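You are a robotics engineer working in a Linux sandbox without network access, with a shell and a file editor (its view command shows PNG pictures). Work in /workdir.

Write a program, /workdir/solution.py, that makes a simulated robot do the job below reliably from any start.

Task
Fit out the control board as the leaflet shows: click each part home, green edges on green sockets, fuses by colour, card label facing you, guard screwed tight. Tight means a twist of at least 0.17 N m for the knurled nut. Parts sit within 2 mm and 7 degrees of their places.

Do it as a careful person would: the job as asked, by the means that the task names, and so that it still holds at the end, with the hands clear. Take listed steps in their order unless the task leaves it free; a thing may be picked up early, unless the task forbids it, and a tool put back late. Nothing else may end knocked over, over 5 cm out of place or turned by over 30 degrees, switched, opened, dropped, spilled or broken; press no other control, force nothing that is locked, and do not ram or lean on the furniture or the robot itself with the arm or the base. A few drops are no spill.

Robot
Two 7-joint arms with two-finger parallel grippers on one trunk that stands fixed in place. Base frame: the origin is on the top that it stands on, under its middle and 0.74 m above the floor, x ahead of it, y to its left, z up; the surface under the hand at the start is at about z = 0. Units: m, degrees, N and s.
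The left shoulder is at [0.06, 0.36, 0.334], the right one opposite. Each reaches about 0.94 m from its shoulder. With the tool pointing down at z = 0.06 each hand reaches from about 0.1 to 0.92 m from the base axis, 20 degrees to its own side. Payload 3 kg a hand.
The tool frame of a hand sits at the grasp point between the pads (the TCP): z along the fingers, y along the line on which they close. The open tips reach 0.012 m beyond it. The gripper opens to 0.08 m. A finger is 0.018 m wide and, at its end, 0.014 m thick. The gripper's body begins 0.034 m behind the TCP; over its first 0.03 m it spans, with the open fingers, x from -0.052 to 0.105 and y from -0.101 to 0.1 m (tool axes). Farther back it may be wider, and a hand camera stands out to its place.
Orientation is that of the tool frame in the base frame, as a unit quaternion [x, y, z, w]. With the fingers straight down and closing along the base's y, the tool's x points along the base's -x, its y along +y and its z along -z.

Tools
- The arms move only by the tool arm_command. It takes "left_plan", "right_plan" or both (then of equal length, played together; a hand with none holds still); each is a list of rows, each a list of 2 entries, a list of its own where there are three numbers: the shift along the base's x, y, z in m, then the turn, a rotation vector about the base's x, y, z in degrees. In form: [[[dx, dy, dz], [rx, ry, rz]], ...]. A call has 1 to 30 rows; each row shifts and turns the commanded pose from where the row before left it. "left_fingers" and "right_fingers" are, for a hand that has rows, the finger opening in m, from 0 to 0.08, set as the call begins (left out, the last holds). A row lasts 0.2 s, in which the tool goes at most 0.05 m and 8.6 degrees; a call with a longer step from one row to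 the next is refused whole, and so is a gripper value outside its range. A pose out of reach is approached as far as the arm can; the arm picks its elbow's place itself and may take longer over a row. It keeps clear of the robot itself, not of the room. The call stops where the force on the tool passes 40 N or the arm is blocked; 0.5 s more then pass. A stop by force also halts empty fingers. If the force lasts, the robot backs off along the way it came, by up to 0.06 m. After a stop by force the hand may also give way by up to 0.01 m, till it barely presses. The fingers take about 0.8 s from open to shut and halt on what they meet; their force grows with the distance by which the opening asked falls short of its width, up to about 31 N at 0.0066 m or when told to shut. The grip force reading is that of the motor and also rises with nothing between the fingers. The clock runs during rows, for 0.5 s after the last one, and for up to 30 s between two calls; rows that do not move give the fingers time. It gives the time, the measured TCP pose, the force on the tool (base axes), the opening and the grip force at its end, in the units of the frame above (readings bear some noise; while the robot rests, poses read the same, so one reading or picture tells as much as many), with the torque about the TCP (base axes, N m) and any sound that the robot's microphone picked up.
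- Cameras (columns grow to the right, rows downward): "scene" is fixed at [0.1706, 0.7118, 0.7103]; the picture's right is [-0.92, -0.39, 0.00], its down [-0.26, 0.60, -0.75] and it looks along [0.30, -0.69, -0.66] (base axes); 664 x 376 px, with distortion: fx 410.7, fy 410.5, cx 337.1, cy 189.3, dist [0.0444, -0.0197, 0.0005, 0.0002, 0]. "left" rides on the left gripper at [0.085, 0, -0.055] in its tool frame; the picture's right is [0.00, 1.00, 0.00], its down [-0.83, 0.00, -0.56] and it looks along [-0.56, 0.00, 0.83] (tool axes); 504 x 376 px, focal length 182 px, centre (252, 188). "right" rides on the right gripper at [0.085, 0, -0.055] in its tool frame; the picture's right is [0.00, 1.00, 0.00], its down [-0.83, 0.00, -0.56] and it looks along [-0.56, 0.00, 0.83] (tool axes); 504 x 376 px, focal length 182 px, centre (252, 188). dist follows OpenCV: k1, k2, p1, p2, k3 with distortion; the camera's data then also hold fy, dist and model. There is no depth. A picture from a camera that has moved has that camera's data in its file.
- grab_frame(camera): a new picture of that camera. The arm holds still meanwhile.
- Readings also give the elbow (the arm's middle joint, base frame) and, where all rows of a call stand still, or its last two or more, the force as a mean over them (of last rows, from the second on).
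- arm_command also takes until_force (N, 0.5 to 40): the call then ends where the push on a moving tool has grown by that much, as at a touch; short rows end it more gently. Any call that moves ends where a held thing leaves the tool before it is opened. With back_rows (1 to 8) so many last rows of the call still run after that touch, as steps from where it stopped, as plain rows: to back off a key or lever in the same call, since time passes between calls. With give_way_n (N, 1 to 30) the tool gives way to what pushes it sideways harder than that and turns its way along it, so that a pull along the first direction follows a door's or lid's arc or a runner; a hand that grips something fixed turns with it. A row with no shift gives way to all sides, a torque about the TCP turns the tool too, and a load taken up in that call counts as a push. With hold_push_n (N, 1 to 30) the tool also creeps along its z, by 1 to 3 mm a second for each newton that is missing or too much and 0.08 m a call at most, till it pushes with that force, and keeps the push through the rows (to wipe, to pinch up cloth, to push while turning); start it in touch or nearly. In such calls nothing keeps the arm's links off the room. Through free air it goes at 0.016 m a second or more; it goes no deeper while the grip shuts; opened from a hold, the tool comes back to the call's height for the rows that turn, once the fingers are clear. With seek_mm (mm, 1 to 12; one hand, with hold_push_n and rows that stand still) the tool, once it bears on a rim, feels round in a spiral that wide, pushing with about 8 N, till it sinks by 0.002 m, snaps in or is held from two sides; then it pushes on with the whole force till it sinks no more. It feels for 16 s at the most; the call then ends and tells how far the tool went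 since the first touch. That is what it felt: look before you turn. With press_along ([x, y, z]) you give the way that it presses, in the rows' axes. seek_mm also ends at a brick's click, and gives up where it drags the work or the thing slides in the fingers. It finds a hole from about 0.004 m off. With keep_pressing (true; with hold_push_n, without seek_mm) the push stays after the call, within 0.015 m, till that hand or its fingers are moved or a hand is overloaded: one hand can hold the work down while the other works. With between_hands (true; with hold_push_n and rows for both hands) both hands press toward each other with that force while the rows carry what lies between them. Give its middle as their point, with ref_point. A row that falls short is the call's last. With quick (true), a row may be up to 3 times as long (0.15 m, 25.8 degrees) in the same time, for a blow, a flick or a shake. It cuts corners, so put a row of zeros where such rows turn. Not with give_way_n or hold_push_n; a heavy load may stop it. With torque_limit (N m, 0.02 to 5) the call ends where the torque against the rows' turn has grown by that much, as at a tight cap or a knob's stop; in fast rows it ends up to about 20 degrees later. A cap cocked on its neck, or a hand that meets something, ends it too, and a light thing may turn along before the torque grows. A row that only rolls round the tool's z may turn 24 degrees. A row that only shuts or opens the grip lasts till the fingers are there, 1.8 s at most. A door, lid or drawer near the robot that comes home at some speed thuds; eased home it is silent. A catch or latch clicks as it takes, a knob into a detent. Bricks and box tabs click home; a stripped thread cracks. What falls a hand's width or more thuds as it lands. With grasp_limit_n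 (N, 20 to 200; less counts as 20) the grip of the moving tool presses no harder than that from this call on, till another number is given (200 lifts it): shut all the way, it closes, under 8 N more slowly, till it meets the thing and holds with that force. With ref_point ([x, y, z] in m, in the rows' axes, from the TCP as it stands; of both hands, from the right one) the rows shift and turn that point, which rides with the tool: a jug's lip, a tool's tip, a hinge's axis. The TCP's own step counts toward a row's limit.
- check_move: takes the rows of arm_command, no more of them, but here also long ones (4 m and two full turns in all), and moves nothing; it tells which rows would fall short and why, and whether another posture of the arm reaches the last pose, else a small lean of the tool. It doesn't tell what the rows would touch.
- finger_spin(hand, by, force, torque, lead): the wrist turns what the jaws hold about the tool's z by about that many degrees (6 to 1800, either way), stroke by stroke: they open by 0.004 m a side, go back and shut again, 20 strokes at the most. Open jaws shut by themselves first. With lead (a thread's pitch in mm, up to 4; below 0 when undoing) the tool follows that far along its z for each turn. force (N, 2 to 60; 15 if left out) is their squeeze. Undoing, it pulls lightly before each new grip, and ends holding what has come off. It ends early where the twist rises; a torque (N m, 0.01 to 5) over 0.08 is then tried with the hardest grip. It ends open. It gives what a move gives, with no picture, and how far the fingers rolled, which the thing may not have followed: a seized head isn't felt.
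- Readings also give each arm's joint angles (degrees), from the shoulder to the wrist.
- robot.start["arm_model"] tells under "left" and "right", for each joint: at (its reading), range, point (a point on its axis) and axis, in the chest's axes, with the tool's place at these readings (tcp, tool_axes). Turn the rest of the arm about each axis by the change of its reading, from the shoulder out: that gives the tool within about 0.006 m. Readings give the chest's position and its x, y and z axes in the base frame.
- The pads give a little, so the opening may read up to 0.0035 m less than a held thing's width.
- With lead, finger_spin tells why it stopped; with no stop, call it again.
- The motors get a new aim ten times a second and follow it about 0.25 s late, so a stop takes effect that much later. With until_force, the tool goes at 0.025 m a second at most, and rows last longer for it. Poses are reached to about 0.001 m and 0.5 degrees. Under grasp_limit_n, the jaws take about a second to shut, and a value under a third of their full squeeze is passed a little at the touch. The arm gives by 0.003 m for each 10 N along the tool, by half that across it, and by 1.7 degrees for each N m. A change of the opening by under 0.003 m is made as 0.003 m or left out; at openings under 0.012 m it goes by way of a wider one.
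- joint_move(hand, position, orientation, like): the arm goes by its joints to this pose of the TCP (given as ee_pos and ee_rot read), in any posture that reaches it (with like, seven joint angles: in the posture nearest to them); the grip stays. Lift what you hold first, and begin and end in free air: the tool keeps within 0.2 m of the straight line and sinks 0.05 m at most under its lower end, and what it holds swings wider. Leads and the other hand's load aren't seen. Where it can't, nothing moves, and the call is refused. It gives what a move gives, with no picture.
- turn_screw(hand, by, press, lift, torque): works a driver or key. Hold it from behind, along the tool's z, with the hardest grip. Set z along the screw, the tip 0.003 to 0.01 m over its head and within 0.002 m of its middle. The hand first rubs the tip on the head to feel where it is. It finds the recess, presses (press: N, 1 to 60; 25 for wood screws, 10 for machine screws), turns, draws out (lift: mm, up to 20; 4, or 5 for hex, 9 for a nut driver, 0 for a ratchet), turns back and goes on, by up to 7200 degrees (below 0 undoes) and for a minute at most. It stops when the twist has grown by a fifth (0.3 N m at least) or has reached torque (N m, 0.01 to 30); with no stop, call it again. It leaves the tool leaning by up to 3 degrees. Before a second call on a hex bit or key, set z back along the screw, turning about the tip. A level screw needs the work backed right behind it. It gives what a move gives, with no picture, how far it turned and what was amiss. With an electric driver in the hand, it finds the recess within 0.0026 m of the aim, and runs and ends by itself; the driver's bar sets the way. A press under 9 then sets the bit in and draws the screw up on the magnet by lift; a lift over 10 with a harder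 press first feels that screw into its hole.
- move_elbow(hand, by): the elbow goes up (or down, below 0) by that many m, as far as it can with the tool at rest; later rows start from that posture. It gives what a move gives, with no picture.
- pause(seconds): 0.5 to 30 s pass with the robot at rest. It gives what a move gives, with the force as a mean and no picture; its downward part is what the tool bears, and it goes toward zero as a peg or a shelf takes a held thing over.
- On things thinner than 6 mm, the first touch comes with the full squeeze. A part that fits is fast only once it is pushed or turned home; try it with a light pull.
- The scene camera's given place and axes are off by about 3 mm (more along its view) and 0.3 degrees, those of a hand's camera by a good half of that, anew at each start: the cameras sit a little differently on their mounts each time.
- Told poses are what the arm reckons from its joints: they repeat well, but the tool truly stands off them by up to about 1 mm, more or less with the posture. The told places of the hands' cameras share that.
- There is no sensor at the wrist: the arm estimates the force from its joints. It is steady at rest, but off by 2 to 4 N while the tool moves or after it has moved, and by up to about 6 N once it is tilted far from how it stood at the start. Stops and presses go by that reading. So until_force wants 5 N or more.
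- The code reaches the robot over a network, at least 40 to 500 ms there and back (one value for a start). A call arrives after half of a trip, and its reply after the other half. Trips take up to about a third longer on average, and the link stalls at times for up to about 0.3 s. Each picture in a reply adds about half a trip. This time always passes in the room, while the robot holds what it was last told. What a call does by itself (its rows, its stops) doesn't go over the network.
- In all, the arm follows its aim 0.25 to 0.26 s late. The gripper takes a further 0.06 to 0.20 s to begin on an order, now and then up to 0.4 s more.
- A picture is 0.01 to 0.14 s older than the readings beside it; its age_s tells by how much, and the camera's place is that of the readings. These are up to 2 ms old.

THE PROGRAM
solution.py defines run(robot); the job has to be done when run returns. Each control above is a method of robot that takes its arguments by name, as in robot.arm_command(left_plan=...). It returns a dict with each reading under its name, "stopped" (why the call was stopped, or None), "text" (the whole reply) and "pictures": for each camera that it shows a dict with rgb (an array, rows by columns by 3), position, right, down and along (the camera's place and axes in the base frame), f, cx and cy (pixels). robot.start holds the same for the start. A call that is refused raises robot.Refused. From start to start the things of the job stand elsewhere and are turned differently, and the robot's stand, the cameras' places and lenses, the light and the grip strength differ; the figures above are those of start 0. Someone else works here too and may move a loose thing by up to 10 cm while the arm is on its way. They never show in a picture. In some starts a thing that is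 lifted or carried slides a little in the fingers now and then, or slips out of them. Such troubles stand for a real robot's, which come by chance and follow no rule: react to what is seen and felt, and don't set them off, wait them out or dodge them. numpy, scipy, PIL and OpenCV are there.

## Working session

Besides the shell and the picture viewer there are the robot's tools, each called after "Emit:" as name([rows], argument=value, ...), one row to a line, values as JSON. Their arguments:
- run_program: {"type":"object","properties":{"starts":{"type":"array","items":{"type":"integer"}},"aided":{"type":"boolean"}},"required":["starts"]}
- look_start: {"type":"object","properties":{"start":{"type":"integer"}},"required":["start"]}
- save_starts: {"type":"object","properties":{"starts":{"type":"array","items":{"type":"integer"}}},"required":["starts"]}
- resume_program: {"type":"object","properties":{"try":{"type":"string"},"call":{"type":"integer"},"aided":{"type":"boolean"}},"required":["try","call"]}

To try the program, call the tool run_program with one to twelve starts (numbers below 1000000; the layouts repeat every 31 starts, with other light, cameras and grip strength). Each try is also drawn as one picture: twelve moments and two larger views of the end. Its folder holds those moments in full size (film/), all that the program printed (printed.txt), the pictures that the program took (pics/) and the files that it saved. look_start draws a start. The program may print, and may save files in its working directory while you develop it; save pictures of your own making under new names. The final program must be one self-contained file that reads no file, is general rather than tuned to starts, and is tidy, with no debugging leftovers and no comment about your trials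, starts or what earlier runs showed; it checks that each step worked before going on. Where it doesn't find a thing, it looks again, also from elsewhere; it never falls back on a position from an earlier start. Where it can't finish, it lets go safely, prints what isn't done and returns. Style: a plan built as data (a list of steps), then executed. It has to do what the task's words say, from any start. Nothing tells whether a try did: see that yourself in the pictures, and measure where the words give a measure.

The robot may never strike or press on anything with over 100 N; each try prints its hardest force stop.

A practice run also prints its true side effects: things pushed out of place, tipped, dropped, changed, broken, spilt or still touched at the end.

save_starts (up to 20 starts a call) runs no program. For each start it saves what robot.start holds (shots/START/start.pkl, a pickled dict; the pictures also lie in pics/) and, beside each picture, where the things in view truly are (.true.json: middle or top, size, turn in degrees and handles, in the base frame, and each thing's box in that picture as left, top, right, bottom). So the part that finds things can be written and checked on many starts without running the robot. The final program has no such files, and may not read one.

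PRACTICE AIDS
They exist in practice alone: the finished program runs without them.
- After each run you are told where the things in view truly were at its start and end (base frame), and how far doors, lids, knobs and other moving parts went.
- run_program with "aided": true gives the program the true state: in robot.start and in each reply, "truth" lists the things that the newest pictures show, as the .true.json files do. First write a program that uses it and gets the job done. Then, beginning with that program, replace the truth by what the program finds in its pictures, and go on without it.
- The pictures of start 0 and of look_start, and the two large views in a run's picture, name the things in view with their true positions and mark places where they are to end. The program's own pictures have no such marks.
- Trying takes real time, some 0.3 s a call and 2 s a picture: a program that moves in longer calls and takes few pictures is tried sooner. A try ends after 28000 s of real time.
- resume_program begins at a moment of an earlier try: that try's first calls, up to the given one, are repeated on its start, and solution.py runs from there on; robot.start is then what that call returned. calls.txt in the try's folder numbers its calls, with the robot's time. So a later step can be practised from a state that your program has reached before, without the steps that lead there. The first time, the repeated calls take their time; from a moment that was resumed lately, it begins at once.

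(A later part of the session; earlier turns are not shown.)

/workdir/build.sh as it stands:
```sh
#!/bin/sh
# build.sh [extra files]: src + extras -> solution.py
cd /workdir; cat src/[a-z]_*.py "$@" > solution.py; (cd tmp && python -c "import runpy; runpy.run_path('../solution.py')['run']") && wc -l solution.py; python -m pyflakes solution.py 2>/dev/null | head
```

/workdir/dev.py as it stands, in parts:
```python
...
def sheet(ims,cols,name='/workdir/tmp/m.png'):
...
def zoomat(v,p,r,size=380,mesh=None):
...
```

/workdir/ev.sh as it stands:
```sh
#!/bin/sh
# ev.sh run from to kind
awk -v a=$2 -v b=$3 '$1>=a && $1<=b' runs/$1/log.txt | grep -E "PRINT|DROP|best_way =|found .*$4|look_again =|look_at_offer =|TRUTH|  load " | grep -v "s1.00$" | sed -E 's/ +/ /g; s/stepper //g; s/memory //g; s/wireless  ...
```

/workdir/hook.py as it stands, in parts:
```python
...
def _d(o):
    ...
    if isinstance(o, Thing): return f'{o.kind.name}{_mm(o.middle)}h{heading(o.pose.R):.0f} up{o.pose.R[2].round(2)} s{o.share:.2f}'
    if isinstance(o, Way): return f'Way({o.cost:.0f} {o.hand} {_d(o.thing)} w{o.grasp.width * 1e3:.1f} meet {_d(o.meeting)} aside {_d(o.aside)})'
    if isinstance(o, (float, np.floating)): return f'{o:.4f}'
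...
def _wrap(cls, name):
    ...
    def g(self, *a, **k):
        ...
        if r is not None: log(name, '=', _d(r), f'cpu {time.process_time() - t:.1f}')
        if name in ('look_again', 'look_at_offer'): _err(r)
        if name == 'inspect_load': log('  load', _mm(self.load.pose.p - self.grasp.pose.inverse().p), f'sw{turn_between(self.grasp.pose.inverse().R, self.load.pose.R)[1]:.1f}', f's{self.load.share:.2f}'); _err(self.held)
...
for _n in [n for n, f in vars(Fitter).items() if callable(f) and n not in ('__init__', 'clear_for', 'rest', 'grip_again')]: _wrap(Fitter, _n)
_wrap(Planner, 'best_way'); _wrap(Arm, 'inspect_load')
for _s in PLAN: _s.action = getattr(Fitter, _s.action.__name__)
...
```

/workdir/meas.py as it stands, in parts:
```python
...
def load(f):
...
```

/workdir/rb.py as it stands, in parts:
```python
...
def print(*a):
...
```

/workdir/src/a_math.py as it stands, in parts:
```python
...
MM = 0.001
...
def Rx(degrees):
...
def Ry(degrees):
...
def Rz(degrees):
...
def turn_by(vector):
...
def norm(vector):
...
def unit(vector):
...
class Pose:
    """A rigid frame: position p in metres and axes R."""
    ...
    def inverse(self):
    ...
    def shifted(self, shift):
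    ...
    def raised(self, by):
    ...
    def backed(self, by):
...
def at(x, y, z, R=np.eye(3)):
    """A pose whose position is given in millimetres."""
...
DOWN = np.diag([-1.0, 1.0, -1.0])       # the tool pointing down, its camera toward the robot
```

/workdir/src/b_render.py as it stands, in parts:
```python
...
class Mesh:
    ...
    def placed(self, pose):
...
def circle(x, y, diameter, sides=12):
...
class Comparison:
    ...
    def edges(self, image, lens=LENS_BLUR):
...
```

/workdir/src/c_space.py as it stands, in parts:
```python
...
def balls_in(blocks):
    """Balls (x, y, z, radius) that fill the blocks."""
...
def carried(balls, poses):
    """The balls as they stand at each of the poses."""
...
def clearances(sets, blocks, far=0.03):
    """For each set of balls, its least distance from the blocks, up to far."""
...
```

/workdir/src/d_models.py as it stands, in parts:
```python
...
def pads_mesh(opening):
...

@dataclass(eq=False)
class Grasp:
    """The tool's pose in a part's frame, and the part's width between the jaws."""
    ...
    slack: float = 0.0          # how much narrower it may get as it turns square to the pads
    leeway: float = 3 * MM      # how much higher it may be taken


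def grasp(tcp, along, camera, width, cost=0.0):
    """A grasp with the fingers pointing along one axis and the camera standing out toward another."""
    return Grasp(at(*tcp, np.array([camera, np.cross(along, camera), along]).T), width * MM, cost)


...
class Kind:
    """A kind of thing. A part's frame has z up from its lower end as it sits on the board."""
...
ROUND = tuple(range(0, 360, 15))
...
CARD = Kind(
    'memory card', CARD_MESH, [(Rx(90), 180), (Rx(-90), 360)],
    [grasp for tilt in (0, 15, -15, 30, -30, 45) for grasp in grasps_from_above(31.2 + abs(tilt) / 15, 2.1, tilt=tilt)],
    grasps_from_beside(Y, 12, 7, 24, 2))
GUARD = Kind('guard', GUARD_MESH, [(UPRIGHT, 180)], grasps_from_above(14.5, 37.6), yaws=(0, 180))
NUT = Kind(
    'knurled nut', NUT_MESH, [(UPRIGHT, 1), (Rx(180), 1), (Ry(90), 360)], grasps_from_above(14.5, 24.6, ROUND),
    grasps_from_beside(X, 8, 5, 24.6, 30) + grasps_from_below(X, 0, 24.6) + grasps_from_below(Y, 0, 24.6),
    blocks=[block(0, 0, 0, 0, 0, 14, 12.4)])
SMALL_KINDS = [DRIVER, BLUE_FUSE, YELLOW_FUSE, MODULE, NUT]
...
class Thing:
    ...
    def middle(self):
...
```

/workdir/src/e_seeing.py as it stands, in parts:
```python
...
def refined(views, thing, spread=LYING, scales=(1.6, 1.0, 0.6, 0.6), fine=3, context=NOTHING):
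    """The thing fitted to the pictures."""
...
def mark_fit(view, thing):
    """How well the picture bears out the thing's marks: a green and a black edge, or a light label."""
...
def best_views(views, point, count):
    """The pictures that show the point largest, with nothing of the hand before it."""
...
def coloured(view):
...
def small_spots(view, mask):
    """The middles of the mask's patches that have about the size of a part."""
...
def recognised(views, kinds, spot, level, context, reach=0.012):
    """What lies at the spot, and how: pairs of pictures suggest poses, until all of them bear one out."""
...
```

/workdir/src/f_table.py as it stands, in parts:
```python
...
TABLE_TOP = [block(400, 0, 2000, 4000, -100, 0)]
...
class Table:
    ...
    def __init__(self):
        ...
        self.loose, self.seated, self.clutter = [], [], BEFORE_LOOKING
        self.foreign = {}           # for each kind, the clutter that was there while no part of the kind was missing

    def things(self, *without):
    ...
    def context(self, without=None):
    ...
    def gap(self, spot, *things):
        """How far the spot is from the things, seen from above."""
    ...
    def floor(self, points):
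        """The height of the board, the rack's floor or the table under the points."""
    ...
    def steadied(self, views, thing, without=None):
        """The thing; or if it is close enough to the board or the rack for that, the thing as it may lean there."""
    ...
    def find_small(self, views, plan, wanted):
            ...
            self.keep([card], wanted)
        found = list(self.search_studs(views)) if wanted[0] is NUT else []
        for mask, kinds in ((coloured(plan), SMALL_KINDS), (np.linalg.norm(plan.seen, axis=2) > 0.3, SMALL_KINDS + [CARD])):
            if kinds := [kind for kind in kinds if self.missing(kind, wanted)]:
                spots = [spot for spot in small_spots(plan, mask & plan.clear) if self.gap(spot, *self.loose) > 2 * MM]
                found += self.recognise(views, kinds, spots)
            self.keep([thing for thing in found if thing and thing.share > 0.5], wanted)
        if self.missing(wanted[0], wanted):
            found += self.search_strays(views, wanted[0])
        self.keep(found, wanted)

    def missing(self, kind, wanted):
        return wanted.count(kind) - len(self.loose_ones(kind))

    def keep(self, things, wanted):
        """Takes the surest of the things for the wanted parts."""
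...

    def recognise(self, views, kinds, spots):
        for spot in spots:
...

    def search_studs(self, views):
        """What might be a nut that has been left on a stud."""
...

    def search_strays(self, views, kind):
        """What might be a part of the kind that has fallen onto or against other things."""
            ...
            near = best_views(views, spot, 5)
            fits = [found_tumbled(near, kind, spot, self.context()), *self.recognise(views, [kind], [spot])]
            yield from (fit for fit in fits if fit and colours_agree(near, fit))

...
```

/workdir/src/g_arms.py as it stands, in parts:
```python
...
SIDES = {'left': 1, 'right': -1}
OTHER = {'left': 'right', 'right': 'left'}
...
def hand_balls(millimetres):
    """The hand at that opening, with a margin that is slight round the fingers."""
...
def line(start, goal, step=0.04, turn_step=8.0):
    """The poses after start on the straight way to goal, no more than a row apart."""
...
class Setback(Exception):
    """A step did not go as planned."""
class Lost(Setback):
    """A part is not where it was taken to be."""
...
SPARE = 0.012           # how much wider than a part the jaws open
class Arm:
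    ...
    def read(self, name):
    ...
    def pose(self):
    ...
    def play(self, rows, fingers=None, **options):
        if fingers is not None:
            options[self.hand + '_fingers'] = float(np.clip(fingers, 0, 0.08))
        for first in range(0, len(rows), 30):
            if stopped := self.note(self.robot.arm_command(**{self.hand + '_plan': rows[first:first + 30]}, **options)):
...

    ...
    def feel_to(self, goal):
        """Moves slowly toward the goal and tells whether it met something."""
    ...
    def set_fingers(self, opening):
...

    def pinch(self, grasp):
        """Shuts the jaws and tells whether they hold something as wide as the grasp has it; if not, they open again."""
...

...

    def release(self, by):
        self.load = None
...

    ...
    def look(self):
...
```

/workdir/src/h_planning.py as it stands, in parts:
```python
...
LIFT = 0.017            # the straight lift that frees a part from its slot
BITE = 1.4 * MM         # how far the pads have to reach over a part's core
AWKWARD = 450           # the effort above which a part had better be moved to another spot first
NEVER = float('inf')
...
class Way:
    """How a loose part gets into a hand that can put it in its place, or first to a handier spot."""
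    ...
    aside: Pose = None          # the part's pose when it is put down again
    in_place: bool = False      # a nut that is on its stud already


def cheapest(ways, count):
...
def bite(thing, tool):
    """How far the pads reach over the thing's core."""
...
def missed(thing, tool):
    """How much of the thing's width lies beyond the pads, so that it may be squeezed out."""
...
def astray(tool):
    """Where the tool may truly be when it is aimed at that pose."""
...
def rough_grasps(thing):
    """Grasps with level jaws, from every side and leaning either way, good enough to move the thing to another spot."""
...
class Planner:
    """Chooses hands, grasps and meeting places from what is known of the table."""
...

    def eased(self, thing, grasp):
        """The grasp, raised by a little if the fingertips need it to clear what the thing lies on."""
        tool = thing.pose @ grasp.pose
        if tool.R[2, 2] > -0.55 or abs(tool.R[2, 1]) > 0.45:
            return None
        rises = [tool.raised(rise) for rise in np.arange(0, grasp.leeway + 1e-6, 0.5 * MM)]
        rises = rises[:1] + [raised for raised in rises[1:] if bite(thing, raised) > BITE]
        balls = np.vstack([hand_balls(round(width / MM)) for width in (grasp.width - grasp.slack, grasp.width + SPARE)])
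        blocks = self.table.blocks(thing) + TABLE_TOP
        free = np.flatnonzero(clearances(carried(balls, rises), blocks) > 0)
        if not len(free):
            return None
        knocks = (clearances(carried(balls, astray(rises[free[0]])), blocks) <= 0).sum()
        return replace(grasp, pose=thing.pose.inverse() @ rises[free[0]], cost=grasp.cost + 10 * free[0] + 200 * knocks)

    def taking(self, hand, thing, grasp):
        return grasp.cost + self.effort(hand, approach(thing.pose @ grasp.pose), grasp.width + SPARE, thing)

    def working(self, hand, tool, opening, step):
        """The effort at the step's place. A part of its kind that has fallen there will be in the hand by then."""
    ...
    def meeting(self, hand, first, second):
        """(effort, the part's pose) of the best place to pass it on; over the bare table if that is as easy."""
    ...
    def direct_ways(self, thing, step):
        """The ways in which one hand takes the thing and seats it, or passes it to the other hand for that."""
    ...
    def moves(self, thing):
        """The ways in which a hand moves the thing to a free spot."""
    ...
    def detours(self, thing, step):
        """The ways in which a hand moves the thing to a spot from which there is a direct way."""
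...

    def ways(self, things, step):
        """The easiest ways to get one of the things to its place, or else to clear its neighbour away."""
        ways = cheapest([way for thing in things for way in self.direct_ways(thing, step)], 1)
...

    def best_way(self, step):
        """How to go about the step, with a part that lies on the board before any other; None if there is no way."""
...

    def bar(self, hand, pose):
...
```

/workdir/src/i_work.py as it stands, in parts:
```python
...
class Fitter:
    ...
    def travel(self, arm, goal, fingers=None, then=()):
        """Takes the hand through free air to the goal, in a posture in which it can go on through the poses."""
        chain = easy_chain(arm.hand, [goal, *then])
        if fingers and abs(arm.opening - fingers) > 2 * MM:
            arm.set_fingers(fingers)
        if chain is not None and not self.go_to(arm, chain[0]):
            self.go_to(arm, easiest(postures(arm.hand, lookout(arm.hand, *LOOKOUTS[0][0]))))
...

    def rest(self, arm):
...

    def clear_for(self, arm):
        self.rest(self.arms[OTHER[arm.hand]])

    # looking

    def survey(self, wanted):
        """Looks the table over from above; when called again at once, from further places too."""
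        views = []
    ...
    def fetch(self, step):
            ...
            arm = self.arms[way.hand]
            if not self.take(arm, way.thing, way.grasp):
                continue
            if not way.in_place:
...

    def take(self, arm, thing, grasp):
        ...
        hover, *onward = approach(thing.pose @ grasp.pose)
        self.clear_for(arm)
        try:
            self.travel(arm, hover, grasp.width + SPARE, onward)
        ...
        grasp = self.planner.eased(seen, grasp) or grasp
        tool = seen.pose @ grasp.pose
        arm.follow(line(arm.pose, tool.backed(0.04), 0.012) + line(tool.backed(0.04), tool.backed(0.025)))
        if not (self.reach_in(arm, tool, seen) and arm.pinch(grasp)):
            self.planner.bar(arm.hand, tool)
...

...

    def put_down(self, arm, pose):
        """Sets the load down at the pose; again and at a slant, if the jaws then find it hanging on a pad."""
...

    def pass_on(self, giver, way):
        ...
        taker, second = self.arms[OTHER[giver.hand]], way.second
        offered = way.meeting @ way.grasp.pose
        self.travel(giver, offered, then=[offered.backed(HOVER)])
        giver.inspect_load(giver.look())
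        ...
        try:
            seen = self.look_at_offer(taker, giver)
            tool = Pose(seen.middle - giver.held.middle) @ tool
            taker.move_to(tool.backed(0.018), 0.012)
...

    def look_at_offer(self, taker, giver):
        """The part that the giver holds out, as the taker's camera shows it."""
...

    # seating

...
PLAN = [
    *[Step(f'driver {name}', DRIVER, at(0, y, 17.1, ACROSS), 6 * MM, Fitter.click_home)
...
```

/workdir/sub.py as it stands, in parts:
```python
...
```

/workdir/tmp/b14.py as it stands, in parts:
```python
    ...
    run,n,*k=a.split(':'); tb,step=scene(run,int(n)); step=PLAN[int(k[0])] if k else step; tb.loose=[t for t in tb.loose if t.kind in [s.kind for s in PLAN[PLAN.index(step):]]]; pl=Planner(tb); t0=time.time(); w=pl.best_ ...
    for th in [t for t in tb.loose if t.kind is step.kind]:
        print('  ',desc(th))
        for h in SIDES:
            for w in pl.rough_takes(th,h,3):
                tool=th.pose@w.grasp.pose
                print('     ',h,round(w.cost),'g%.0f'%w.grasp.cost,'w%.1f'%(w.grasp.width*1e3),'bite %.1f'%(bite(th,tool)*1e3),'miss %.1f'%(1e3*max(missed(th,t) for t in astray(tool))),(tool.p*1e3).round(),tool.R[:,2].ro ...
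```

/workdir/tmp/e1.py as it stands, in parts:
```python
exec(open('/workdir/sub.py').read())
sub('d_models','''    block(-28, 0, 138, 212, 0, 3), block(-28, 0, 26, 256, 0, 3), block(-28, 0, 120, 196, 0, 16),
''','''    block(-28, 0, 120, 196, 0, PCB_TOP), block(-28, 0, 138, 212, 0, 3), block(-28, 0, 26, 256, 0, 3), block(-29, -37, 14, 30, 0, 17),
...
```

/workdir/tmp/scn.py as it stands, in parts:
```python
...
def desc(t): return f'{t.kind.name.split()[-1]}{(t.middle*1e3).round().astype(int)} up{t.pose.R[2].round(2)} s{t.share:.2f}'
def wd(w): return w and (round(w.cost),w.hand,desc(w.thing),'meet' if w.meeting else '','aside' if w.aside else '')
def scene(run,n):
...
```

```bash
cd /workdir && cat > tmp/e2.py <<'E'
exec(open('/workdir/sub.py').read())
sub('d_models','''GUARD = Kind(''','''END_FOR_END = at(0, 0, 32, Ry(180))
LABEL_VIEW = Grasp(at(0, 0, 16, Rx(15) @ Rz(90) @ DOWN).backed(0.06), 0.05)         # whence a camera sees the card's label
GUARD = Kind(''')
sub('i_work','''        offered = way.meeting @ way.grasp.pose
''','''        if giver.load.kind is CARD and giver.load.pose.R[2, 1] < 0:
            self.check_label(taker, giver)
        offered = way.meeting @ way.grasp.pose
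''')
sub('i_work','''            seen = self.look_at_offer(taker, giver)
''','''            seen = giver.seen_from(taker.look(), giver.load)
''')
between('i_work','    def look_at_offer(','    # seating','''    def check_label(self, looker, holder):
        """Shows the other hand a card that has lain on its label, which alone tells its ends apart."""
        _, shown = self.planner.meeting(holder.hand, holder.grasp, LABEL_VIEW)
        if not shown:
            raise Setback("the card's label can't be seen")
        self.travel(holder, shown @ holder.grasp.pose)
        self.travel(looker, shown @ LABEL_VIEW.pose, LABEL_VIEW.width)
        view = looker.look()
        self.rest(looker)
        swapped = Thing(CARD, holder.load.pose @ END_FOR_END)
        if mark_fit(view, holder.seen_from(view, swapped)) > mark_fit(view, holder.seen_from(view, holder.load)):
            holder.load = swapped
            raise Setback('the card is held by the wrong end')

''')
sub('g_arms','''    def release(self''','''    def seen_from(self, view, load):
        """The load in the base frame, as a picture of the other hand's camera shows it."""
        guess, pads = Thing(load.kind, self.pose @ load.pose), pads_mesh(self.opening).placed(self.pose)
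        return refined([view], guess, (2, 2, 2, 0.5), (2.0, 1.2, 0.8, 0.6), context=pads)

    def release(self''')
sub('hook.py',"('look_again', 'look_at_offer')","('look_again', 'seen_from')")
sub('hook.py',"_wrap(Arm, 'inspect_load')","_wrap(Arm, 'inspect_load'); _wrap(Arm, 'seen_from')")
E
./py tmp/e2.py; sleep 240; cat tmp/o1.txt tmp/o2.txt | cut -c1-170
```

```text
039_start260:55 driver E1 (69, 'left', 'driver[375 406   9] up[ 0.97  0.   -0.26] s0.82', 'meet', '') t1
   driver[375 406   9] up[ 0.97  0.   -0.26] s0.82
      left 52 g45 w20.6 bite 8.8 miss 0.0 [376. 405.  16.] [-0.22  0.14 -0.97] [0.53 0.85 0.  ] base 30
      left 86 g82 w22.9 bite 8.8 miss 0.7 [377. 406.  16.] [-0.25  0.08 -0.97] [0.3  0.95 0.  ] base 30
      left 100 g93 w20.6 bite 7.8 miss 0.0 [380. 403.  16.] [-0.22  0.14 -0.97] [0.53 0.85 0.  ] base 30
      right 153 g127 w22.9 bite 8.5 miss 1.3 [376. 403.  16.] [-0.34  0.37 -0.87] [0.73 0.68 0.  ] base 30
      right 202 g175 w22.9 bite 8.9 miss 0.7 [374. 406.  16.] [-0.34  0.37 -0.87] [0.73 0.68 0.  ] base 30
      right 275 g234 w22.9 bite 7.4 miss 1.4 [379. 400.  16.] [-0.34  0.37 -0.87] [0.73 0.68 0.  ] base 30
   driver[184 401   8] up[ 0.97  0.   -0.26] s0.77
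      left 478 g231 w20.6 bite 4.4 miss 0.2 [196. 403.  15.] [-0.69 -0.14 -0.71] [-0.2   0.98 -0.  ] base 25
      left 608 g183 w20.6 bite 7.3 miss 0.0 [193. 402.  15.] [-0.69 -0.14 -0.71] [-0.2   0.98 -0.  ] base 21
      left 669 g545 w26.8 bite 5.3 miss 2.3 [189. 397.  19.] [-0.78  0.26 -0.57] [ 0.31  0.95 -0.  ] base 30
      right 670 g545 w26.8 bite 5.3 miss 2.3 [189. 397.  19.] [-0.78  0.26 -0.57] [ 0.31  0.95 -0.  ] base 30
      right 796 g576 w26.8 bite 6.5 miss 3.1 [185. 399.  19.] [-0.78  0.26 -0.57] [ 0.31  0.95 -0.  ] base 26
      right 978 g845 w29.7 bite 5.9 miss 2.3 [188. 396.  19.] [-0.68  0.45 -0.57] [ 0.55  0.84 -0.  ] base 27
   driver[398 113   8] up[ 0.97  0.   -0.26] s0.75
      left 147 g0 w20.6 bite 8.0 miss 0.0 [398. 113.  15.] [-0. -0. -1.] [-0.3   0.95  0.  ] base 30
      left 147 g0 w20.6 bite 8.0 miss 0.0 [398. 113.  15.] [-0. -0. -1.] [ 0.3  -0.95 -0.  ] base 30
      left 153 g37 w22.9 bite 8.7 miss 0.6 [398. 111.  15.] [-0. -0. -1.] [ 0.05 -1.   -0.  ] base 30
      right 124 g0 w20.6 bite 8.0 miss 0.0 [398. 113.  15.] [-0. -0. -1.] [-0.3   0.95  0.  ] base 30
      right 124 g0 w20.6 bite 8.0 miss 0.0 [398. 113.  15.] [-0. -0. -1.] [ 0.3  -0.95 -0.  ] base 30
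      right 130 g37 w22.9 bite 8.7 miss 0.6 [398. 111.  15.] [-0. -0. -1.] [ 0.05 -1.   -0.  ] base 30
   driver[164 255   8] up[ 0.97  0.   -0.26] s0.71
      left 182 g165 w20.6 bite 4.4 miss 0.0 [170. 255.  19.] [-0.82 -0.04 -0.57] [-0.05  1.   -0.  ] base 30
      left 224 g213 w20.6 bite 4.1 miss 0.0 [174. 256.  19.] [-0.82 -0.04 -0.57] [-0.05  1.   -0.  ] base 30
      left 238 g213 w20.6 bite 5.7 miss 0.0 [166. 255.  19.] [-0.82 -0.04 -0.57] [-0.05  1.   -0.  ] base 30
      right 155 g135 w20.6 bite 7.1 miss 0.0 [169. 255.  15.] [-0.71 -0.04 -0.71] [-0.05  1.   -0.  ] base 30
      right 188 g165 w20.6 bite 4.4 miss 0.0 [170. 255.  19.] [-0.82 -0.04 -0.57] [-0.05  1.   -0.  ] base 30
      right 203 g183 w20.6 bite 7.3 miss 0.0 [173. 256.  15.] [-0.71 -0.04 -0.71] [-0.05  1.   -0.  ] base 30
   driver[332 641   7] up[ 0.97  0.   -0.26] s0.55
039_start260:96 driver E1 (82, 'right', 'driver[356  39  27] up[-0.01 -0.01  1.  ] s0.64', '', '') t0
   driver[375 406   9] up[ 0.97  0.   -0.26] s0.83
      left 52 g45 w20.6 bite 8.8 miss 0.0 [376. 405.  16.] [-0.22  0.14 -0.97] [0.54 0.84 0.  ] base 30
      left 86 g82 w22.9 bite 8.8 miss 0.7 [377. 407.  16.] [-0.25  0.08 -0.97] [0.3  0.95 0.  ] base 30
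      left 100 g93 w20.6 bite 7.8 miss 0.0 [380. 403.  16.] [-0.22  0.14 -0.97] [0.54 0.84 0.  ] base 30
      right 153 g127 w22.9 bite 8.5 miss 1.3 [376. 403.  16.] [-0.34  0.37 -0.87] [ 0.74  0.68 -0.  ] base 30
      right 202 g175 w22.9 bite 8.9 miss 0.7 [374. 406.  16.] [-0.34  0.37 -0.87] [ 0.74  0.68 -0.  ] base 30
      right 275 g234 w22.9 bite 7.4 miss 1.4 [379. 400.  16.] [-0.34  0.37 -0.87] [ 0.74  0.68 -0.  ] base 30
   driver[398 113   8] up[ 0.97  0.   -0.26] s0.79
      left 148 g0 w20.6 bite 8.0 miss 0.0 [398. 113.  15.] [ 0. -0. -1.] [-0.29  0.96  0.  ] base 30
      left 148 g0 w20.6 bite 8.0 miss 0.0 [398. 113.  15.] [ 0. -0. -1.] [ 0.29 -0.96 -0.  ] base 30
      left 151 g37 w22.9 bite 8.7 miss 0.6 [398. 112.  15.] [ 0. -0. -1.] [-0.04  1.    0.  ] base 30
      right 125 g0 w20.6 bite 8.0 miss 0.0 [398. 113.  15.] [ 0. -0. -1.] [-0.29  0.96  0.  ] base 30
      right 125 g0 w20.6 bite 8.0 miss 0.0 [398. 113.  15.] [ 0. -0. -1.] [ 0.29 -0.96 -0.  ] base 30
      right 128 g37 w22.9 bite 8.7 miss 0.6 [398. 112.  15.] [ 0. -0. -1.] [-0.04  1.    0.  ] base 30
   driver[184 401   8] up[ 0.97  0.   -0.26] s0.78
      left 477 g231 w20.6 bite 4.4 miss 0.2 [196. 403.  15.] [-0.69 -0.15 -0.71] [-0.21  0.98  0.  ] base 25
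      left 610 g183 w20.6 bite 7.3 miss 0.0 [192. 403.  15.] [-0.69 -0.15 -0.71] [-0.21  0.98  0.  ] base 21
      left 669 g545 w26.8 bite 5.3 miss 2.3 [189. 398.  18.] [-0.78  0.25 -0.57] [0.31 0.95 0.  ] base 30
      right 670 g545 w26.8 bite 5.3 miss 2.3 [189. 398.  18.] [-0.78  0.25 -0.57] [0.31 0.95 0.  ] base 30
      right 796 g576 w26.8 bite 6.5 miss 3.1 [185. 399.  18.] [-0.78  0.25 -0.57] [0.31 0.95 0.  ] base 26
      right 978 g845 w29.7 bite 5.9 miss 2.3 [188. 397.  18.] [-0.69  0.45 -0.57] [0.55 0.84 0.  ] base 27
   driver[164 255   8] up[ 0.97  0.   -0.26] s0.71
      left 182 g165 w20.6 bite 4.4 miss 0.0 [169. 255.  18.] [-0.82 -0.04 -0.57] [-0.05  1.    0.  ] base 30
      left 224 g213 w20.6 bite 4.1 miss 0.0 [173. 256.  18.] [-0.82 -0.04 -0.57] [-0.05  1.    0.  ] base 30
      left 239 g213 w20.6 bite 5.7 miss 0.0 [165. 255.  18.] [-0.82 -0.04 -0.57] [-0.05  1.    0.  ] base 30
      right 155 g135 w20.6 bite 7.1 miss 0.0 [169. 255.  15.] [-0.71 -0.03 -0.71] [-0.05  1.    0.  ] base 30
      right 188 g165 w20.6 bite 4.4 miss 0.0 [169. 255.  18.] [-0.82 -0.04 -0.57] [-0.05  1.    0.  ] base 30
      right 203 g183 w20.6 bite 7.3 miss 0.0 [173. 256.  15.] [-0.71 -0.03 -0.71] [-0.05  1.    0.  ] base 30
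   driver[356  39  27] up[-0.01 -0.01  1.  ] s0.64
      left 244 g109 w20.6 bite 9.0 miss 0.0 [356.  39.  36.] [ 0. -0. -1.] [ 0.97 -0.25  0.  ] base 30
      left 284 g164 w15.4 bite 6.2 miss 0.0 [365.  37.  35.] [-0.33  0.09 -0.94] [-0.25 -0.97  0.  ] base 30
      left 288 g153 w23.5 bite 9.0 miss 0.0 [356.  39.  36.] [ 0. -0. -1.] [-0.27  0.96  0.  ] base 30
      right 234 g109 w20.6 bite 9.0 miss 0.0 [356.  39.  36.] [ 0. -0. -1.] [-0.97  0.25 -0.  ] base 30
      right 246 g109 w20.6 bite 9.0 miss 0.0 [356.  39.  36.] [ 0. -0. -1.] [ 0.97 -0.25  0.  ] base 30
      right 278 g153 w23.5 bite 9.0 miss 0.0 [356.  39.  36.] [ 0. -0. -1.] [-0.27  0.96  0.  ] base 30
039_start250:1125 memory card (1070, 'right', 'card[312  11  17] up[-0.1   0.99 -0.03] s0.63', '', 'aside') t22
   card[312  11  17] up[-0.1   0.99 -0.03] s0.63
      left 813 g670 w37.1 bite 1.9 miss 1.5 [316.  11.  29.] [ 0.  0. -1.] [-0.05  1.   -0.  ] base 30
      left 813 g670 w37.1 bite 1.9 miss 1.5 [316.  11.  29.] [ 0.  0. -1.] [ 0.05 -1.    0.  ] base 30
      left 963 g822 w37.1 bite 1.9 miss 0.8 [312.  11.  29.] [ 0.  0. -1.] [-0.05  1.   -0.  ] base 30
      right 809 g670 w37.1 bite 1.9 miss 1.5 [316.  11.  29.] [ 0.  0. -1.] [-0.05  1.   -0.  ] base 30
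      right 809 g670 w37.1 bite 1.9 miss 1.5 [316.  11.  29.] [ 0.  0. -1.] [ 0.05 -1.    0.  ] base 30
      right 958 g822 w37.1 bite 1.9 miss 0.8 [312.  11.  29.] [ 0.  0. -1.] [ 0.05 -1.    0.  ] base 30
039_start254:602 memory card None t37
   card[297 143  25] up[-0.03  0.81  0.59] s0.63
```

```bash
cd /workdir && sed -i 's/pl.rough_takes(th,h,3)/pl.rough_takes(th,h,1)/; s/for th in \[t for t in tb.loose if t.kind is step.kind\]:/for th in [t for t in tb.loose if t.kind is step.kind and (not w or t is w.thing)]:/; s/for w in pl.rough_takes/for w_ in pl.rough_takes/; s/tool=th.pose@w.grasp.pose/w=w_; tool=th.pose@w.grasp.pose/' tmp/b14.py; sleep 120; grep -v "^      " tmp/o1.txt | cut -c1-170; awk '$1>=600 && $1<=643' runs/039_start254/log.txt | grep -E "pic" | awk '{print $1}' | tr '\n' ' '
```

```text
039_start249:310 driver Y (420, 'right', 'driver[434 222  11] up[ 0.   -0.97 -0.26] s0.83', '', 'aside') t45
   driver[434 222  11] up[ 0.   -0.97 -0.26] s0.83
   driver[185 208  13] up[ 0. -0. -1.] s0.88
039_start251:400 driver X None t27
   driver[345 564  12] up[ 0.  0. -1.] s0.55
039_start255:660 wireless module (372, 'right', 'module[229 147  22] up[0.03 0.   1.  ] s0.76', '', '') t0
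   module[229 147  22] up[0.03 0.   1.  ] s0.76
039_start256:230 driver Y (90, 'right', 'driver[336 114  27] up[-0.02  0.    1.  ] s0.59', '', '') t0
   driver[167 262   8] up[ 0.97  0.   -0.26] s0.84
   driver[336 114  27] up[-0.02  0.    1.  ] s0.59
606 608 610 612 614 616 618 620 626 628 630 633 635 637 639 641 
```

```bash
cd /workdir && ./ev.sh 039_start251 395 480 driver 150; cat > tmp/c2.py <<'E'
exec(open('/workdir/tmp/scn.py').read())
ims=[]
for run,n,p,r in (('039_start251',400,(0.345,0.564,0.012),0.09),('039_start254',602,(0.297,0.143,0.025),0.05)):
    s=min(surveys(run),key=lambda s:abs(s['n']-n))
    V=sorted([rv(run,n) for n in s['pics']],key=lambda v:norm(v.p-p))[:4]
    ims+=[zoomat(v,p,r,330) for v in V]
sheet(ims,4,'/workdir/tmp/v.png')
E
./py tmp/c2.py
```

```text
395 load [1.6 0.2 -0.3] sw2.0 s0.73
395 TRUTH driver [0.343, 0.096, 0.054] -90.0 2 err [-0.1 -1.7 1.1]
397 DROP driver
398 PRINT driver X: the driver slipped (forced)
440 found driver[320.0 89.1 24.5]h172 up[ 0.84 0.01 -0.54] s0.73
440 PRINT driver X: no driver is found within reach
477 found driver[320.1 89.1 24.5]h172 up[ 0.84 0. -0.54] s0.75
477 PRINT driver X: no driver is found within reach
(660, 1320, 3)
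```

View /workdir/tmp/v.png

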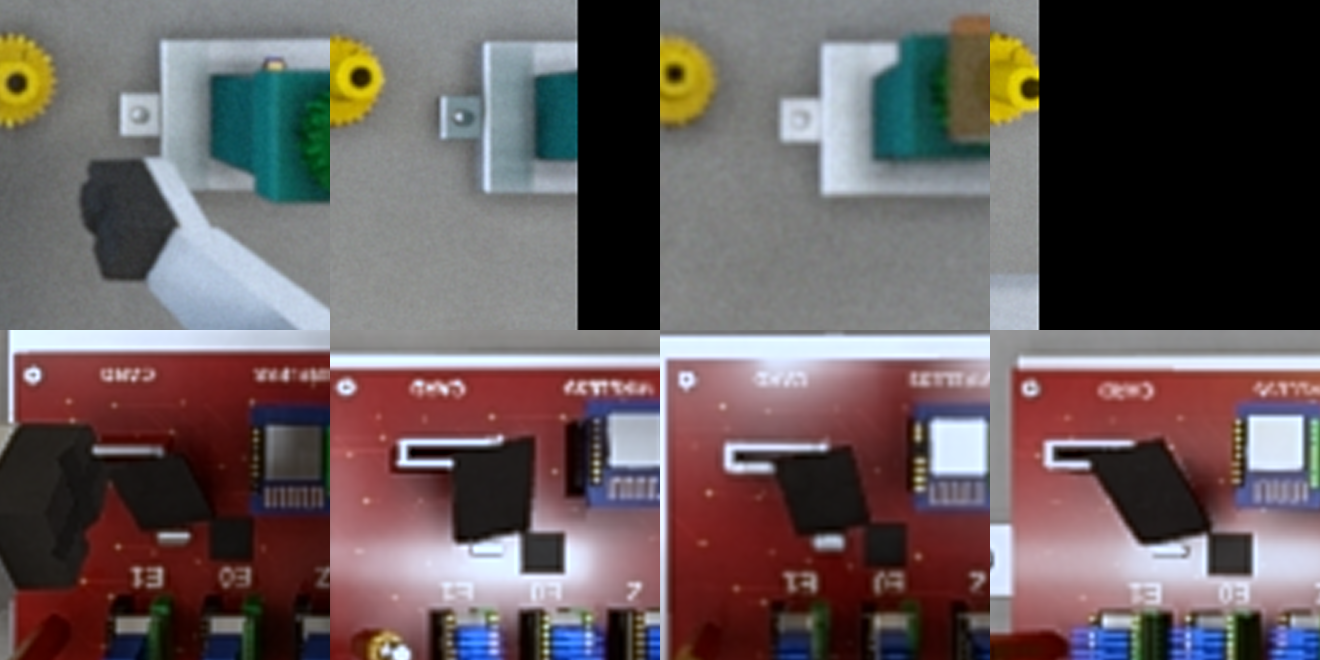

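```bash
cd /workdir && grep -h "found memory card" runs/0{2,3}*/log.txt | grep -v "up\[0. 0. 1.\]" | awk '{$1="";$2="";print}' | sort | uniq | cut -c1-100 | head -30; grep -n "SPARE" src/*.py | cut -c1-190
```

```text
  found memory card[271.0 54.3 1.5]h0 up[0. 1. 0.] s0.91
  found memory card[274.8 -55.8 1.1]h100 up[0. 1. 0.] s0.87
  found memory card[296.6 142.4 24.4]h101 up[ 0.04 0.8 -0.59] s0.59
  found memory card[296.7 142.4 24.4]h-79 up[-0.04 0.8 0.59] s0.62
  found memory card[296.7 142.5 23.9]h-78 up[-0.03 0.81 0.58] s0.57
  found memory card[296.8 142.4 24.4]h-78 up[-0.05 0.8 0.59] s0.58
  found memory card[296.9 142.5 24.0]h-78 up[-0.03 0.81 0.59] s0.55
  found memory card[296.9 142.5 24.1]h-78 up[-0.04 0.81 0.59] s0.62
  found memory card[297.0 142.6 23.8]h-78 up[-0.03 0.81 0.58] s0.63
  found memory card[300.1 35.8 21.9]h91 up[ 0.01 0.79 -0.61] s0.61
  found memory card[312.3 10.4 16.7]h-12 up[ 0.03 1. -0.02] s0.61
  found memory card[312.3 10.7 16.6]h-12 up[ 0.03 1. -0.01] s0.61
  found memory card[312.4 10.4 16.8]h168 up[-0.03 1. 0.01] s0.64
  found memory card[312.4 10.6 16.6]h168 up[-0.03 1. 0.01] s0.62
  found memory card[312.4 10.6 16.7]h168 up[-0.03 1. 0.01] s0.61
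  found memory card[312.5 10.5 17.0]h168 up[-0.03 1. 0.01] s0.63
  found memory card[392.6 -31.5 1.1]h47 up[0. 1. 0.] s0.78
  found memory card[423.7 -18.3 1.9]h90 up[ 0. -1. 0.] s0.55
  found memory card[423.7 -18.4 2.7]h90 up[ 0. -1. 0.] s0.55
src/g_arms.py:187:SPARE = 0.012           # how much wider than a part the jaws open
src/g_arms.py:310:        self.set_fingers(grasp.width + SPARE)
src/h_planning.py:75:    coming = carried(hand_balls(round((second.width + SPARE) / MM)), [second.pose.backed(d) for d in (0, 0.01, 0.03)])
src/h_planning.py:76:    return clearances(coming, placed(hand_blocks(first.width + SPARE / 2), first.pose)).min() > -0.003
src/h_planning.py:130:        balls = np.vstack([hand_balls(round(width / MM)) for width in (grasp.width - grasp.slack, grasp.width + SPARE)])
src/h_planning.py:139:        return grasp.cost + self.effort(hand, approach(thing.pose @ grasp.pose), grasp.width + SPARE, thing)
src/h_planning.py:156:                self.known[key] = self.working(hand, home.raised(0.003), width + SPARE / 2, step)
src/h_planning.py:168:            efforts = [self.working(hand, tool, grasp.width + SPARE, step) for tool in tools]
src/h_planning.py:189:                    self.effort(side, [(pose @ g.pose).backed(HOVER), pose @ g.pose], g.width + SPARE)
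src/h_planning.py:222:        return self.effort(hand, approach((pose @ grasp.pose).raised(0.004)), grasp.width + SPARE)
src/i_work.py:113:            self.travel(arm, hover, grasp.width + SPARE, onward)
src/i_work.py:148:            arm.release(SPARE)
src/i_work.py:163:        self.travel(taker, tool.backed(0.045), second.width + SPARE, [tool])
src/i_work.py:177:        giver.release(SPARE)
src/i_work.py:296:            arm.release(SPARE)
src/i_work.py:327:        arm.release(SPARE)
src/i_work.py:340:        arm.release(SPARE)
```

```bash
cd /workdir && cat > tmp/c3.py <<'E'
# coverage of fallen parts on the board
exec(open('/workdir/tmp/scn.py').read())
from scipy.optimize import minimize
def fallen(tb,kind,rng):
    B=[b for t in [tb.board]+tb.seated for b in t.blocks]
    C=np.array([b.pose.p for b in B]); H=np.array([abs(b.pose.R)@b.half+[b.radius,b.radius,0] for b in B]); top=C[:,2]+H[:,2]
    E=kind.edges[::max(1,len(kind.edges)//250)]; E=np.vstack([E,kind.corners])-kind.middle
    if kind is CARD: E=np.array([[x,y,z] for x in np.linspace(-12,12,9) for y in (-1.05,1.05) for z in np.linspace(-16,16,11)])*MM
    def h(xy,R):
        P=E@R.T; ins=(abs(P[:,None,:2]+xy-C[:,:2])<H[:,:2]).all(2); return ((ins*top).max(1)-P[:,2]).max()
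    xy=(tb.board.pose@np.array([rng.uniform(-0.085,0.03),rng.uniform(-0.095,0.095),0]))[:2]; R=Rotation.random(random_state=rng).as_matrix(); z=h(xy,R)
    for i in range(2500):
        s=0.5**rng.integers(0,5); xy2=xy+rng.normal(0,0.0015*s,2)*(rng.random()<0.3); R2=turn_by(rng.normal(0,10*s,3)*[1,1,0.3])@R; z2=h(xy2,R2)
        if z2<z-1e-6: xy,R,z=xy2,R2,z2
    return Thing(kind,Pose(np.r_[xy,z]-R@kind.middle,R))
def cases(N=8):
    f='/workdir/tmp/fallen.pkl'; tb,_=scene('039_start254',602); out=pk(f) if os.path.exists(f) else {}
    for k in (1,3,4,5,6,7,8,10):
        tb.seated=[Thing(s.kind,tb.board.pose@s.seat) for s in PLAN[:k]]
        for i in range(N):
            if (k,i) not in out:
                t=fallen(tb,PLAN[k].kind,np.random.default_rng(k*100+i)); out[k,i]=(t.pose.p,t.pose.R); pickle.dump(out,open(f,'wb'))
            t=Thing(PLAN[k].kind,Pose(*out[k,i])); tb.loose=[t]; yield tb,PLAN[k],i,t
if __name__=='__main__':
    res={}
    for n,(tb,step,i,t) in enumerate(cases(10)):
        pl=Planner(tb); c=NEVER
        for g in sorted(list(rough_grasps(t))+t.kind.fitting+t.kind.passing,key=lambda g:g.cost):
            if g.cost>c or c<400: break
            if e:=pl.eased(t,g): c=min(c,e.cost+120*max(max(missed(t,tool) for tool in astray(t.pose@e.pose))/MM-1.5,0))
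        res.setdefault(step.name,[]).append('%.0f'%c)
        if i==9: print(step.name,*res[step.name],flush=True)
E
time timeout 570 ./py tmp/c3.py
```

```text
driver E0 250 683 90 200 230 130 200 140 40 90
driver Y 377 372 0 0 200 0 250 0 200 229
driver X 70 113 40 90 0 0 381 140 634 317
blue fuse 253 280 1219 512 200 248 358 751 803 54
yellow fuse 975 1159 1468 inf 385 30 inf 1139 575 inf
wireless module 640 258 200 0 98 324 190 375 397 353
memory card 2015 inf 1231 inf 1134 inf inf 0 522 481
right nut 245 366 inf 284 200 200 inf 200 200 200
real	5m18.851s
user	5m3.206s
sys	0m8.058s
```

```bash
cd /workdir && cat > tmp/e3.py <<'E'
exec(open('/workdir/sub.py').read())
sub('g_arms','''SPARE = 0.012           # how much wider than a part the jaws open
''','')
sub('d_models','''@dataclass(eq=False)
class Grasp:''','''SPARE = 0.012           # how much wider than a part the jaws open, where there is room


@dataclass(eq=False)
class Grasp:''')
sub('d_models','''    leeway: float = 3 * MM      # how much higher it may be taken
''','''    leeway: float = 3 * MM      # how much higher it may be taken
    spare: float = SPARE

    @property
    def opening(self):
        return self.width + self.spare
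''')
sub('g_arms','self.set_fingers(grasp.width + SPARE)','self.set_fingers(grasp.opening)')
sub('g_arms','''    def pinch(self''','''    def open_to(self, opening):
        if abs(self.opening - opening) > 2 * MM:
            self.set_fingers(opening)

    def pinch(self''')
between('h_planning','    def eased(self','    def taking(','''    def eased(self, thing, grasp):
        """The grasp, a little higher or with the jaws less wide if the fingertips need that to clear other things."""
        tool = thing.pose @ grasp.pose
        if tool.R[2, 2] > -0.55 or abs(tool.R[2, 1]) > 0.45:
            return None
        rises = [tool.raised(rise) for rise in np.arange(0, grasp.leeway + 1e-6, 0.5 * MM)]
        rises = rises[:1] + [raised for raised in rises[1:] if bite(thing, raised) > BITE]
        blocks, found = self.table.blocks(thing) + TABLE_TOP, []
        for spare, doubt in ((5 * MM, 450), (SPARE, 0)):
            balls = np.vstack([hand_balls(round((grasp.width + more) / MM)) for more in (-grasp.slack, spare)])
            free = np.flatnonzero(clearances(carried(balls, rises), blocks) > 0)
            if not len(free):
                break
            knocks = (clearances(carried(balls, astray(rises[free[0]])), blocks) <= 0).sum()
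            cost = grasp.cost + 10 * free[0] + 200 * knocks + doubt
            found.append(replace(grasp, pose=thing.pose.inverse() @ rises[free[0]], cost=cost, spare=spare))
        return min(found, key=lambda grasp: grasp.cost, default=None)

''')
for f in ('h_planning','i_work'):
    s=open(f'/workdir/src/{f}.py').read()
    import re
    s=s.replace('round((second.width + SPARE) / MM)','round(second.opening / MM)')
    s=re.sub(r'\b(grasp|second|g)\.width \+ SPARE(?! /)',r'\1.opening',s); open(f'/workdir/src/{f}.py','w').write(s)
sub('i_work','''        if fingers and abs(arm.opening - fingers) > 2 * MM:
            arm.set_fingers(fingers)
''','''        if fingers is not None:
            arm.open_to(fingers)
''')
sub('i_work','''        tool = seen.pose @ grasp.pose
''','''        tool = seen.pose @ grasp.pose
        arm.open_to(grasp.opening)
''')
sub('h_planning','''    in_place: bool''','''    drag: np.ndarray = None     # the shift by which the fingertips drag a part that they can't get round
    in_place: bool''')
sub('h_planning','''    def ways(self, things''','''    def roomier(self, thing, count):
        """The shifts by which the thing can slide to where least stands round it."""
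        blocks, start = self.table.blocks(thing), thing.pose.raised(1.5 * MM)
        rings = np.array([[[x, y, thing.level + 3 * MM, 0]] for wide in (0.04, 0.06, 0.09) for x, y in circle(*thing.middle[:2], wide)])
        shifts = [Rz(yaw) @ X * length for length in (0.015, 0.025, 0.04) for yaw in ROUND]
        free = [shift for shift in shifts
                if clearances(carried(balls_in(thing.kind.blocks), line(start, start.shifted(shift), 0.005)), blocks).min() > -MM]
        return sorted(free, key=lambda shift: (clearances(rings + np.r_[shift, 0], blocks) <= 0).sum())[:count]

    def drags(self, thing):
        """The ways in which shut fingers bear on top of the thing and drag it out of a tight spot."""
        shifts = self.roomier(thing, 4)
        for yaw, tilt in itertools.product(ROUND[::2], (0, 25, 50)):
            tools = [Pose(thing.middle + Z * rise * MM, Rz(yaw) @ Ry(tilt) @ DOWN).backed(0.012) for rise in range(30)]
            tool = tools[np.argmax(clearances(carried(hand_balls(0), tools), thing.blocks) > 0)]
            for hand, (rank, shift) in itertools.product(SIDES, enumerate(shifts)):
                effort = self.effort(hand, [tool.raised(LIFT), tool, *line(tool, tool.shifted(shift), 0.015)], 0, thing)
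                yield Way(effort + 5 * tilt + 30 * rank, thing, hand, Grasp(thing.pose.inverse() @ tool, 0), drag=shift)

    def ways(self, things''')
between('h_planning','''        """The easiest ways to get one''','''    def best_way''','''        """The easiest way to get one of the things to its place, or else to make room round it."""
        ways = cheapest([way for thing in things for way in self.direct_ways(thing, step)], 1)
        if not ways or (ways[0].cost > AWKWARD and step.kind is not CARD):
            for thing in [way.thing for way in ways] or things:
                ways += cheapest(self.detours(thing, step), 1)
        neighbours = [other for other in self.table.loose if other.kind is not CARD and other not in things
                      and any(self.table.gap(thing.middle, other) < 0.03 for thing in things)]
        return (cheapest(ways, 1) or cheapest([way for other in neighbours for way in self.moves(other)], 1)
                or cheapest([way for thing in things for way in self.drags(thing)], 1))

''')
sub('i_work','''            if not self.take(arm, way.thing, way.grasp):
''','''            self.rest(self.arms[OTHER[arm.hand]])
            if way.drag is not None:
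                self.drag(arm, way.thing.pose @ way.grasp.pose, way.drag)
                raise Lost(f'the {step.kind.name} had to be dragged out of a tight spot')
            if not self.take(arm, way.thing, way.grasp):
''')
sub('i_work','''        self.clear_for(arm)
''','')
between('i_work','    def clear_for(','    # looking','')
sub('i_work','''    def put_down(self''','''    def drag(self, arm, tool, shift):
        self.travel(arm, tool.raised(LIFT), 0, [tool, tool.shifted(shift)])
        self.planner.bar(arm.hand, tool)
        arm.feel_to(tool.raised(-0.008))
        arm.shift(shift, 0.003, until_force=15)
        arm.shift(Z * LIFT - unit(shift) * 2 * MM)

    def put_down(self''')
between('f_table','''        found = list(self.search_studs(views)) if''','    def missing(','''        found = list(self.search_studs(views)) if wanted[0] is NUT else []
        found += self.search_table(views, plan, coloured(plan), SMALL_KINDS, wanted)
        self.keep(found, wanted, 0.5)
        striking = np.linalg.norm(plan.seen, axis=2) > 0.3
        pale = list(self.search_table(views, plan, striking, SMALL_KINDS + [CARD], wanted))
        self.keep(pale, wanted, 0.7)
        if self.missing(wanted[0], wanted):
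            found += self.search_strays(views, wanted[0])
        self.keep(found + [thing for thing in pale if thing.kind is CARD], wanted)

''')
between('f_table','    def keep(','            foreign = ','''    def keep(self, things, wanted, share=0.35):
        """Takes the surest of the things for the wanted parts, if they explain that share of the edges round them."""
        for thing in sorted((thing for thing in things if thing.share > share), key=lambda thing: -thing.share):
''')
between('f_table','    def recognise(self','    def search_studs(','''    def recognise(self, views, kinds, spot):
        near = best_views(views, spot, 4)
        return self.steadied(near, recognised(near, kinds, spot, self.floor(spot), self.context()))

    def search_table(self, views, plan, mask, kinds, wanted):
        """What might be a missing part of those kinds, in the plan's patches that no known part accounts for."""
        kinds = [kind for kind in kinds if self.missing(kind, wanted)]
        spots = [spot for spot in small_spots(plan, mask & plan.clear) if kinds and self.gap(spot, *self.loose) > 2 * MM]
        return filter(None, [self.recognise(views, kinds, spot) for spot in spots])

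''')
sub('f_table','*self.recognise(views, [kind], [spot])]','self.recognise(views, [kind], spot)]')
sub('hook.py',"aside {_d(o.aside)})","aside {_d(o.aside)} sp{o.grasp.spare * 1e3:.0f} drag {o.drag})")
sub('tmp/scn.py',"'aside' if w.aside else '')","'aside' if w.aside else '',w.grasp.spare,w.drag)")
E
./py tmp/e3.py; ./build.sh hook.py; rm tmp/scene_039_start251_400.pkl
cat >> tmp/c3.py <<'E'
        if c>900:
            t0=time.time(); w=cheapest(pl.drags(t),1); print('   ',i,'%.0f'%c,desc(t),w and (round(w[0].cost),w[0].drag),'t%.0f'%(time.time()-t0),flush=True)
E
sed -i 's/for k in (1,3,4,5,6,7,8,10)/for k in (5,6,8,10)/' tmp/c3.py
(./py tmp/b14.py 039_start251:400 039_start254:602 039_start250:1125 > tmp/o1.txt 2>&1 &); timeout 560 ./py tmp/c3.py; cat tmp/o1.txt
```

```text
2292 solution.py
    2 1219 fuse[274 162  22] up[0.47 0.88 0.07] s1.00 (71, array([-0.04,  0.  ,  0.  ])) t3
blue fuse 253 280 1219 512 200 248 358 751 803 54
    0 975 fuse[269  77   4] up[0.22 0.97 0.07] s1.00 (131, array([-0.01 , -0.039,  0.   ])) t2
    1 1159 fuse[354  80   5] up[ 0.25 -0.96  0.1 ] s1.00 (204, array([-0.  , -0.04,  0.  ])) t2
    2 1468 fuse[284 278  25] up[1.   0.   0.05] s1.00 (250, array([-0.004,  0.014,  0.   ])) t2
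    6 inf fuse[350 236  33] up[ 1. -0. -0.] s1.00 (117, array([0.04, 0.  , 0.  ])) t3
    7 1139 fuse[321 223  18] up[-0.    1.    0.06] s1.00 (124, array([-0.02 ,  0.035,  0.   ])) t2
yellow fuse 975 1159 1468 877 385 30 inf 1139 575 inf
    9 inf fuse[335 120  25] up[-0. -0. -1.] s1.00 [] t2
    0 2015 card[300  98  17] up[ 0. -1. -0.] s1.00 (107, array([-0.008, -0.013,  0.   ])) t2
    1 inf card[266 155  17] up[ 0. -1. -0.] s1.00 (108, array([-0.039,  0.01 ,  0.   ])) t3
    2 1231 card[379 173  15] up[-0.52  0.71  0.48] s1.00 (56, array([0.04, 0.  , 0.  ])) t3
    3 inf card[315 197  17] up[-0.  1.  0.] s1.00 (113, array([-0.01 ,  0.039,  0.   ])) t2
    4 1134 card[359 220  27] up[-0.96  0.3   0.  ] s1.00 (365, array([0.  , 0.04, 0.  ])) t2
    5 inf card[263 116  17] up[-0.  1. -0.] s1.00 (107, array([-0.013,  0.007,  0.   ])) t3
    6 inf card[311 126  17] up[ 0.  1. -0.] s1.00 (123, array([-0.  , -0.04,  0.  ])) t2
memory card 2015 inf 1231 inf 1134 inf inf 0 522 481
    2 inf nut[300 156  23] up[ 0. -0.  1.] s1.00 [] t2
    6 inf nut[296 210  24] up[-0.13  0.2   0.97] s1.00 [] t2
right nut 245 366 inf 284 200 200 inf 200 200 200
039_start251:400 driver X None t31
   driver[345 564  12] up[ 0.  0. -1.] s0.55
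039_start254:602 memory card (2588, 'left', 'card[297 143  25] up[-0.03  0.81  0.59] s0.63', '', 'aside', 0.005, None) t55
   card[297 143  25] up[-0.03  0.81  0.59] s0.63
      left 2316 g1776 w29.7 bite 4.1 miss 3.8 [288. 138.  39.] [ 0.73  0.37 -0.57] [ 0.45 -0.89 -0.  ] base 30
      right 2364 g1776 w29.7 bite 4.1 miss 3.8 [288. 138.  39.] [ 0.73  0.37 -0.57] [ 0.45 -0.89 -0.  ] base 30
039_start250:1125 memory card (1070, 'right', 'card[312  11  17] up[-0.1   0.99 -0.03] s0.63', '', 'aside', 0.012, None) t13
   card[312  11  17] up[-0.1   0.99 -0.03] s0.63
      left 813 g670 w37.1 bite 1.9 miss 1.5 [316.  11.  29.] [ 0.  0. -1.] [-0.05  1.   -0.  ] base 30
      right 809 g670 w37.1 bite 1.9 miss 1.5 [316.  11.  29.] [ 0.  0. -1.] [-0.05  1.   -0.  ] base 30
```

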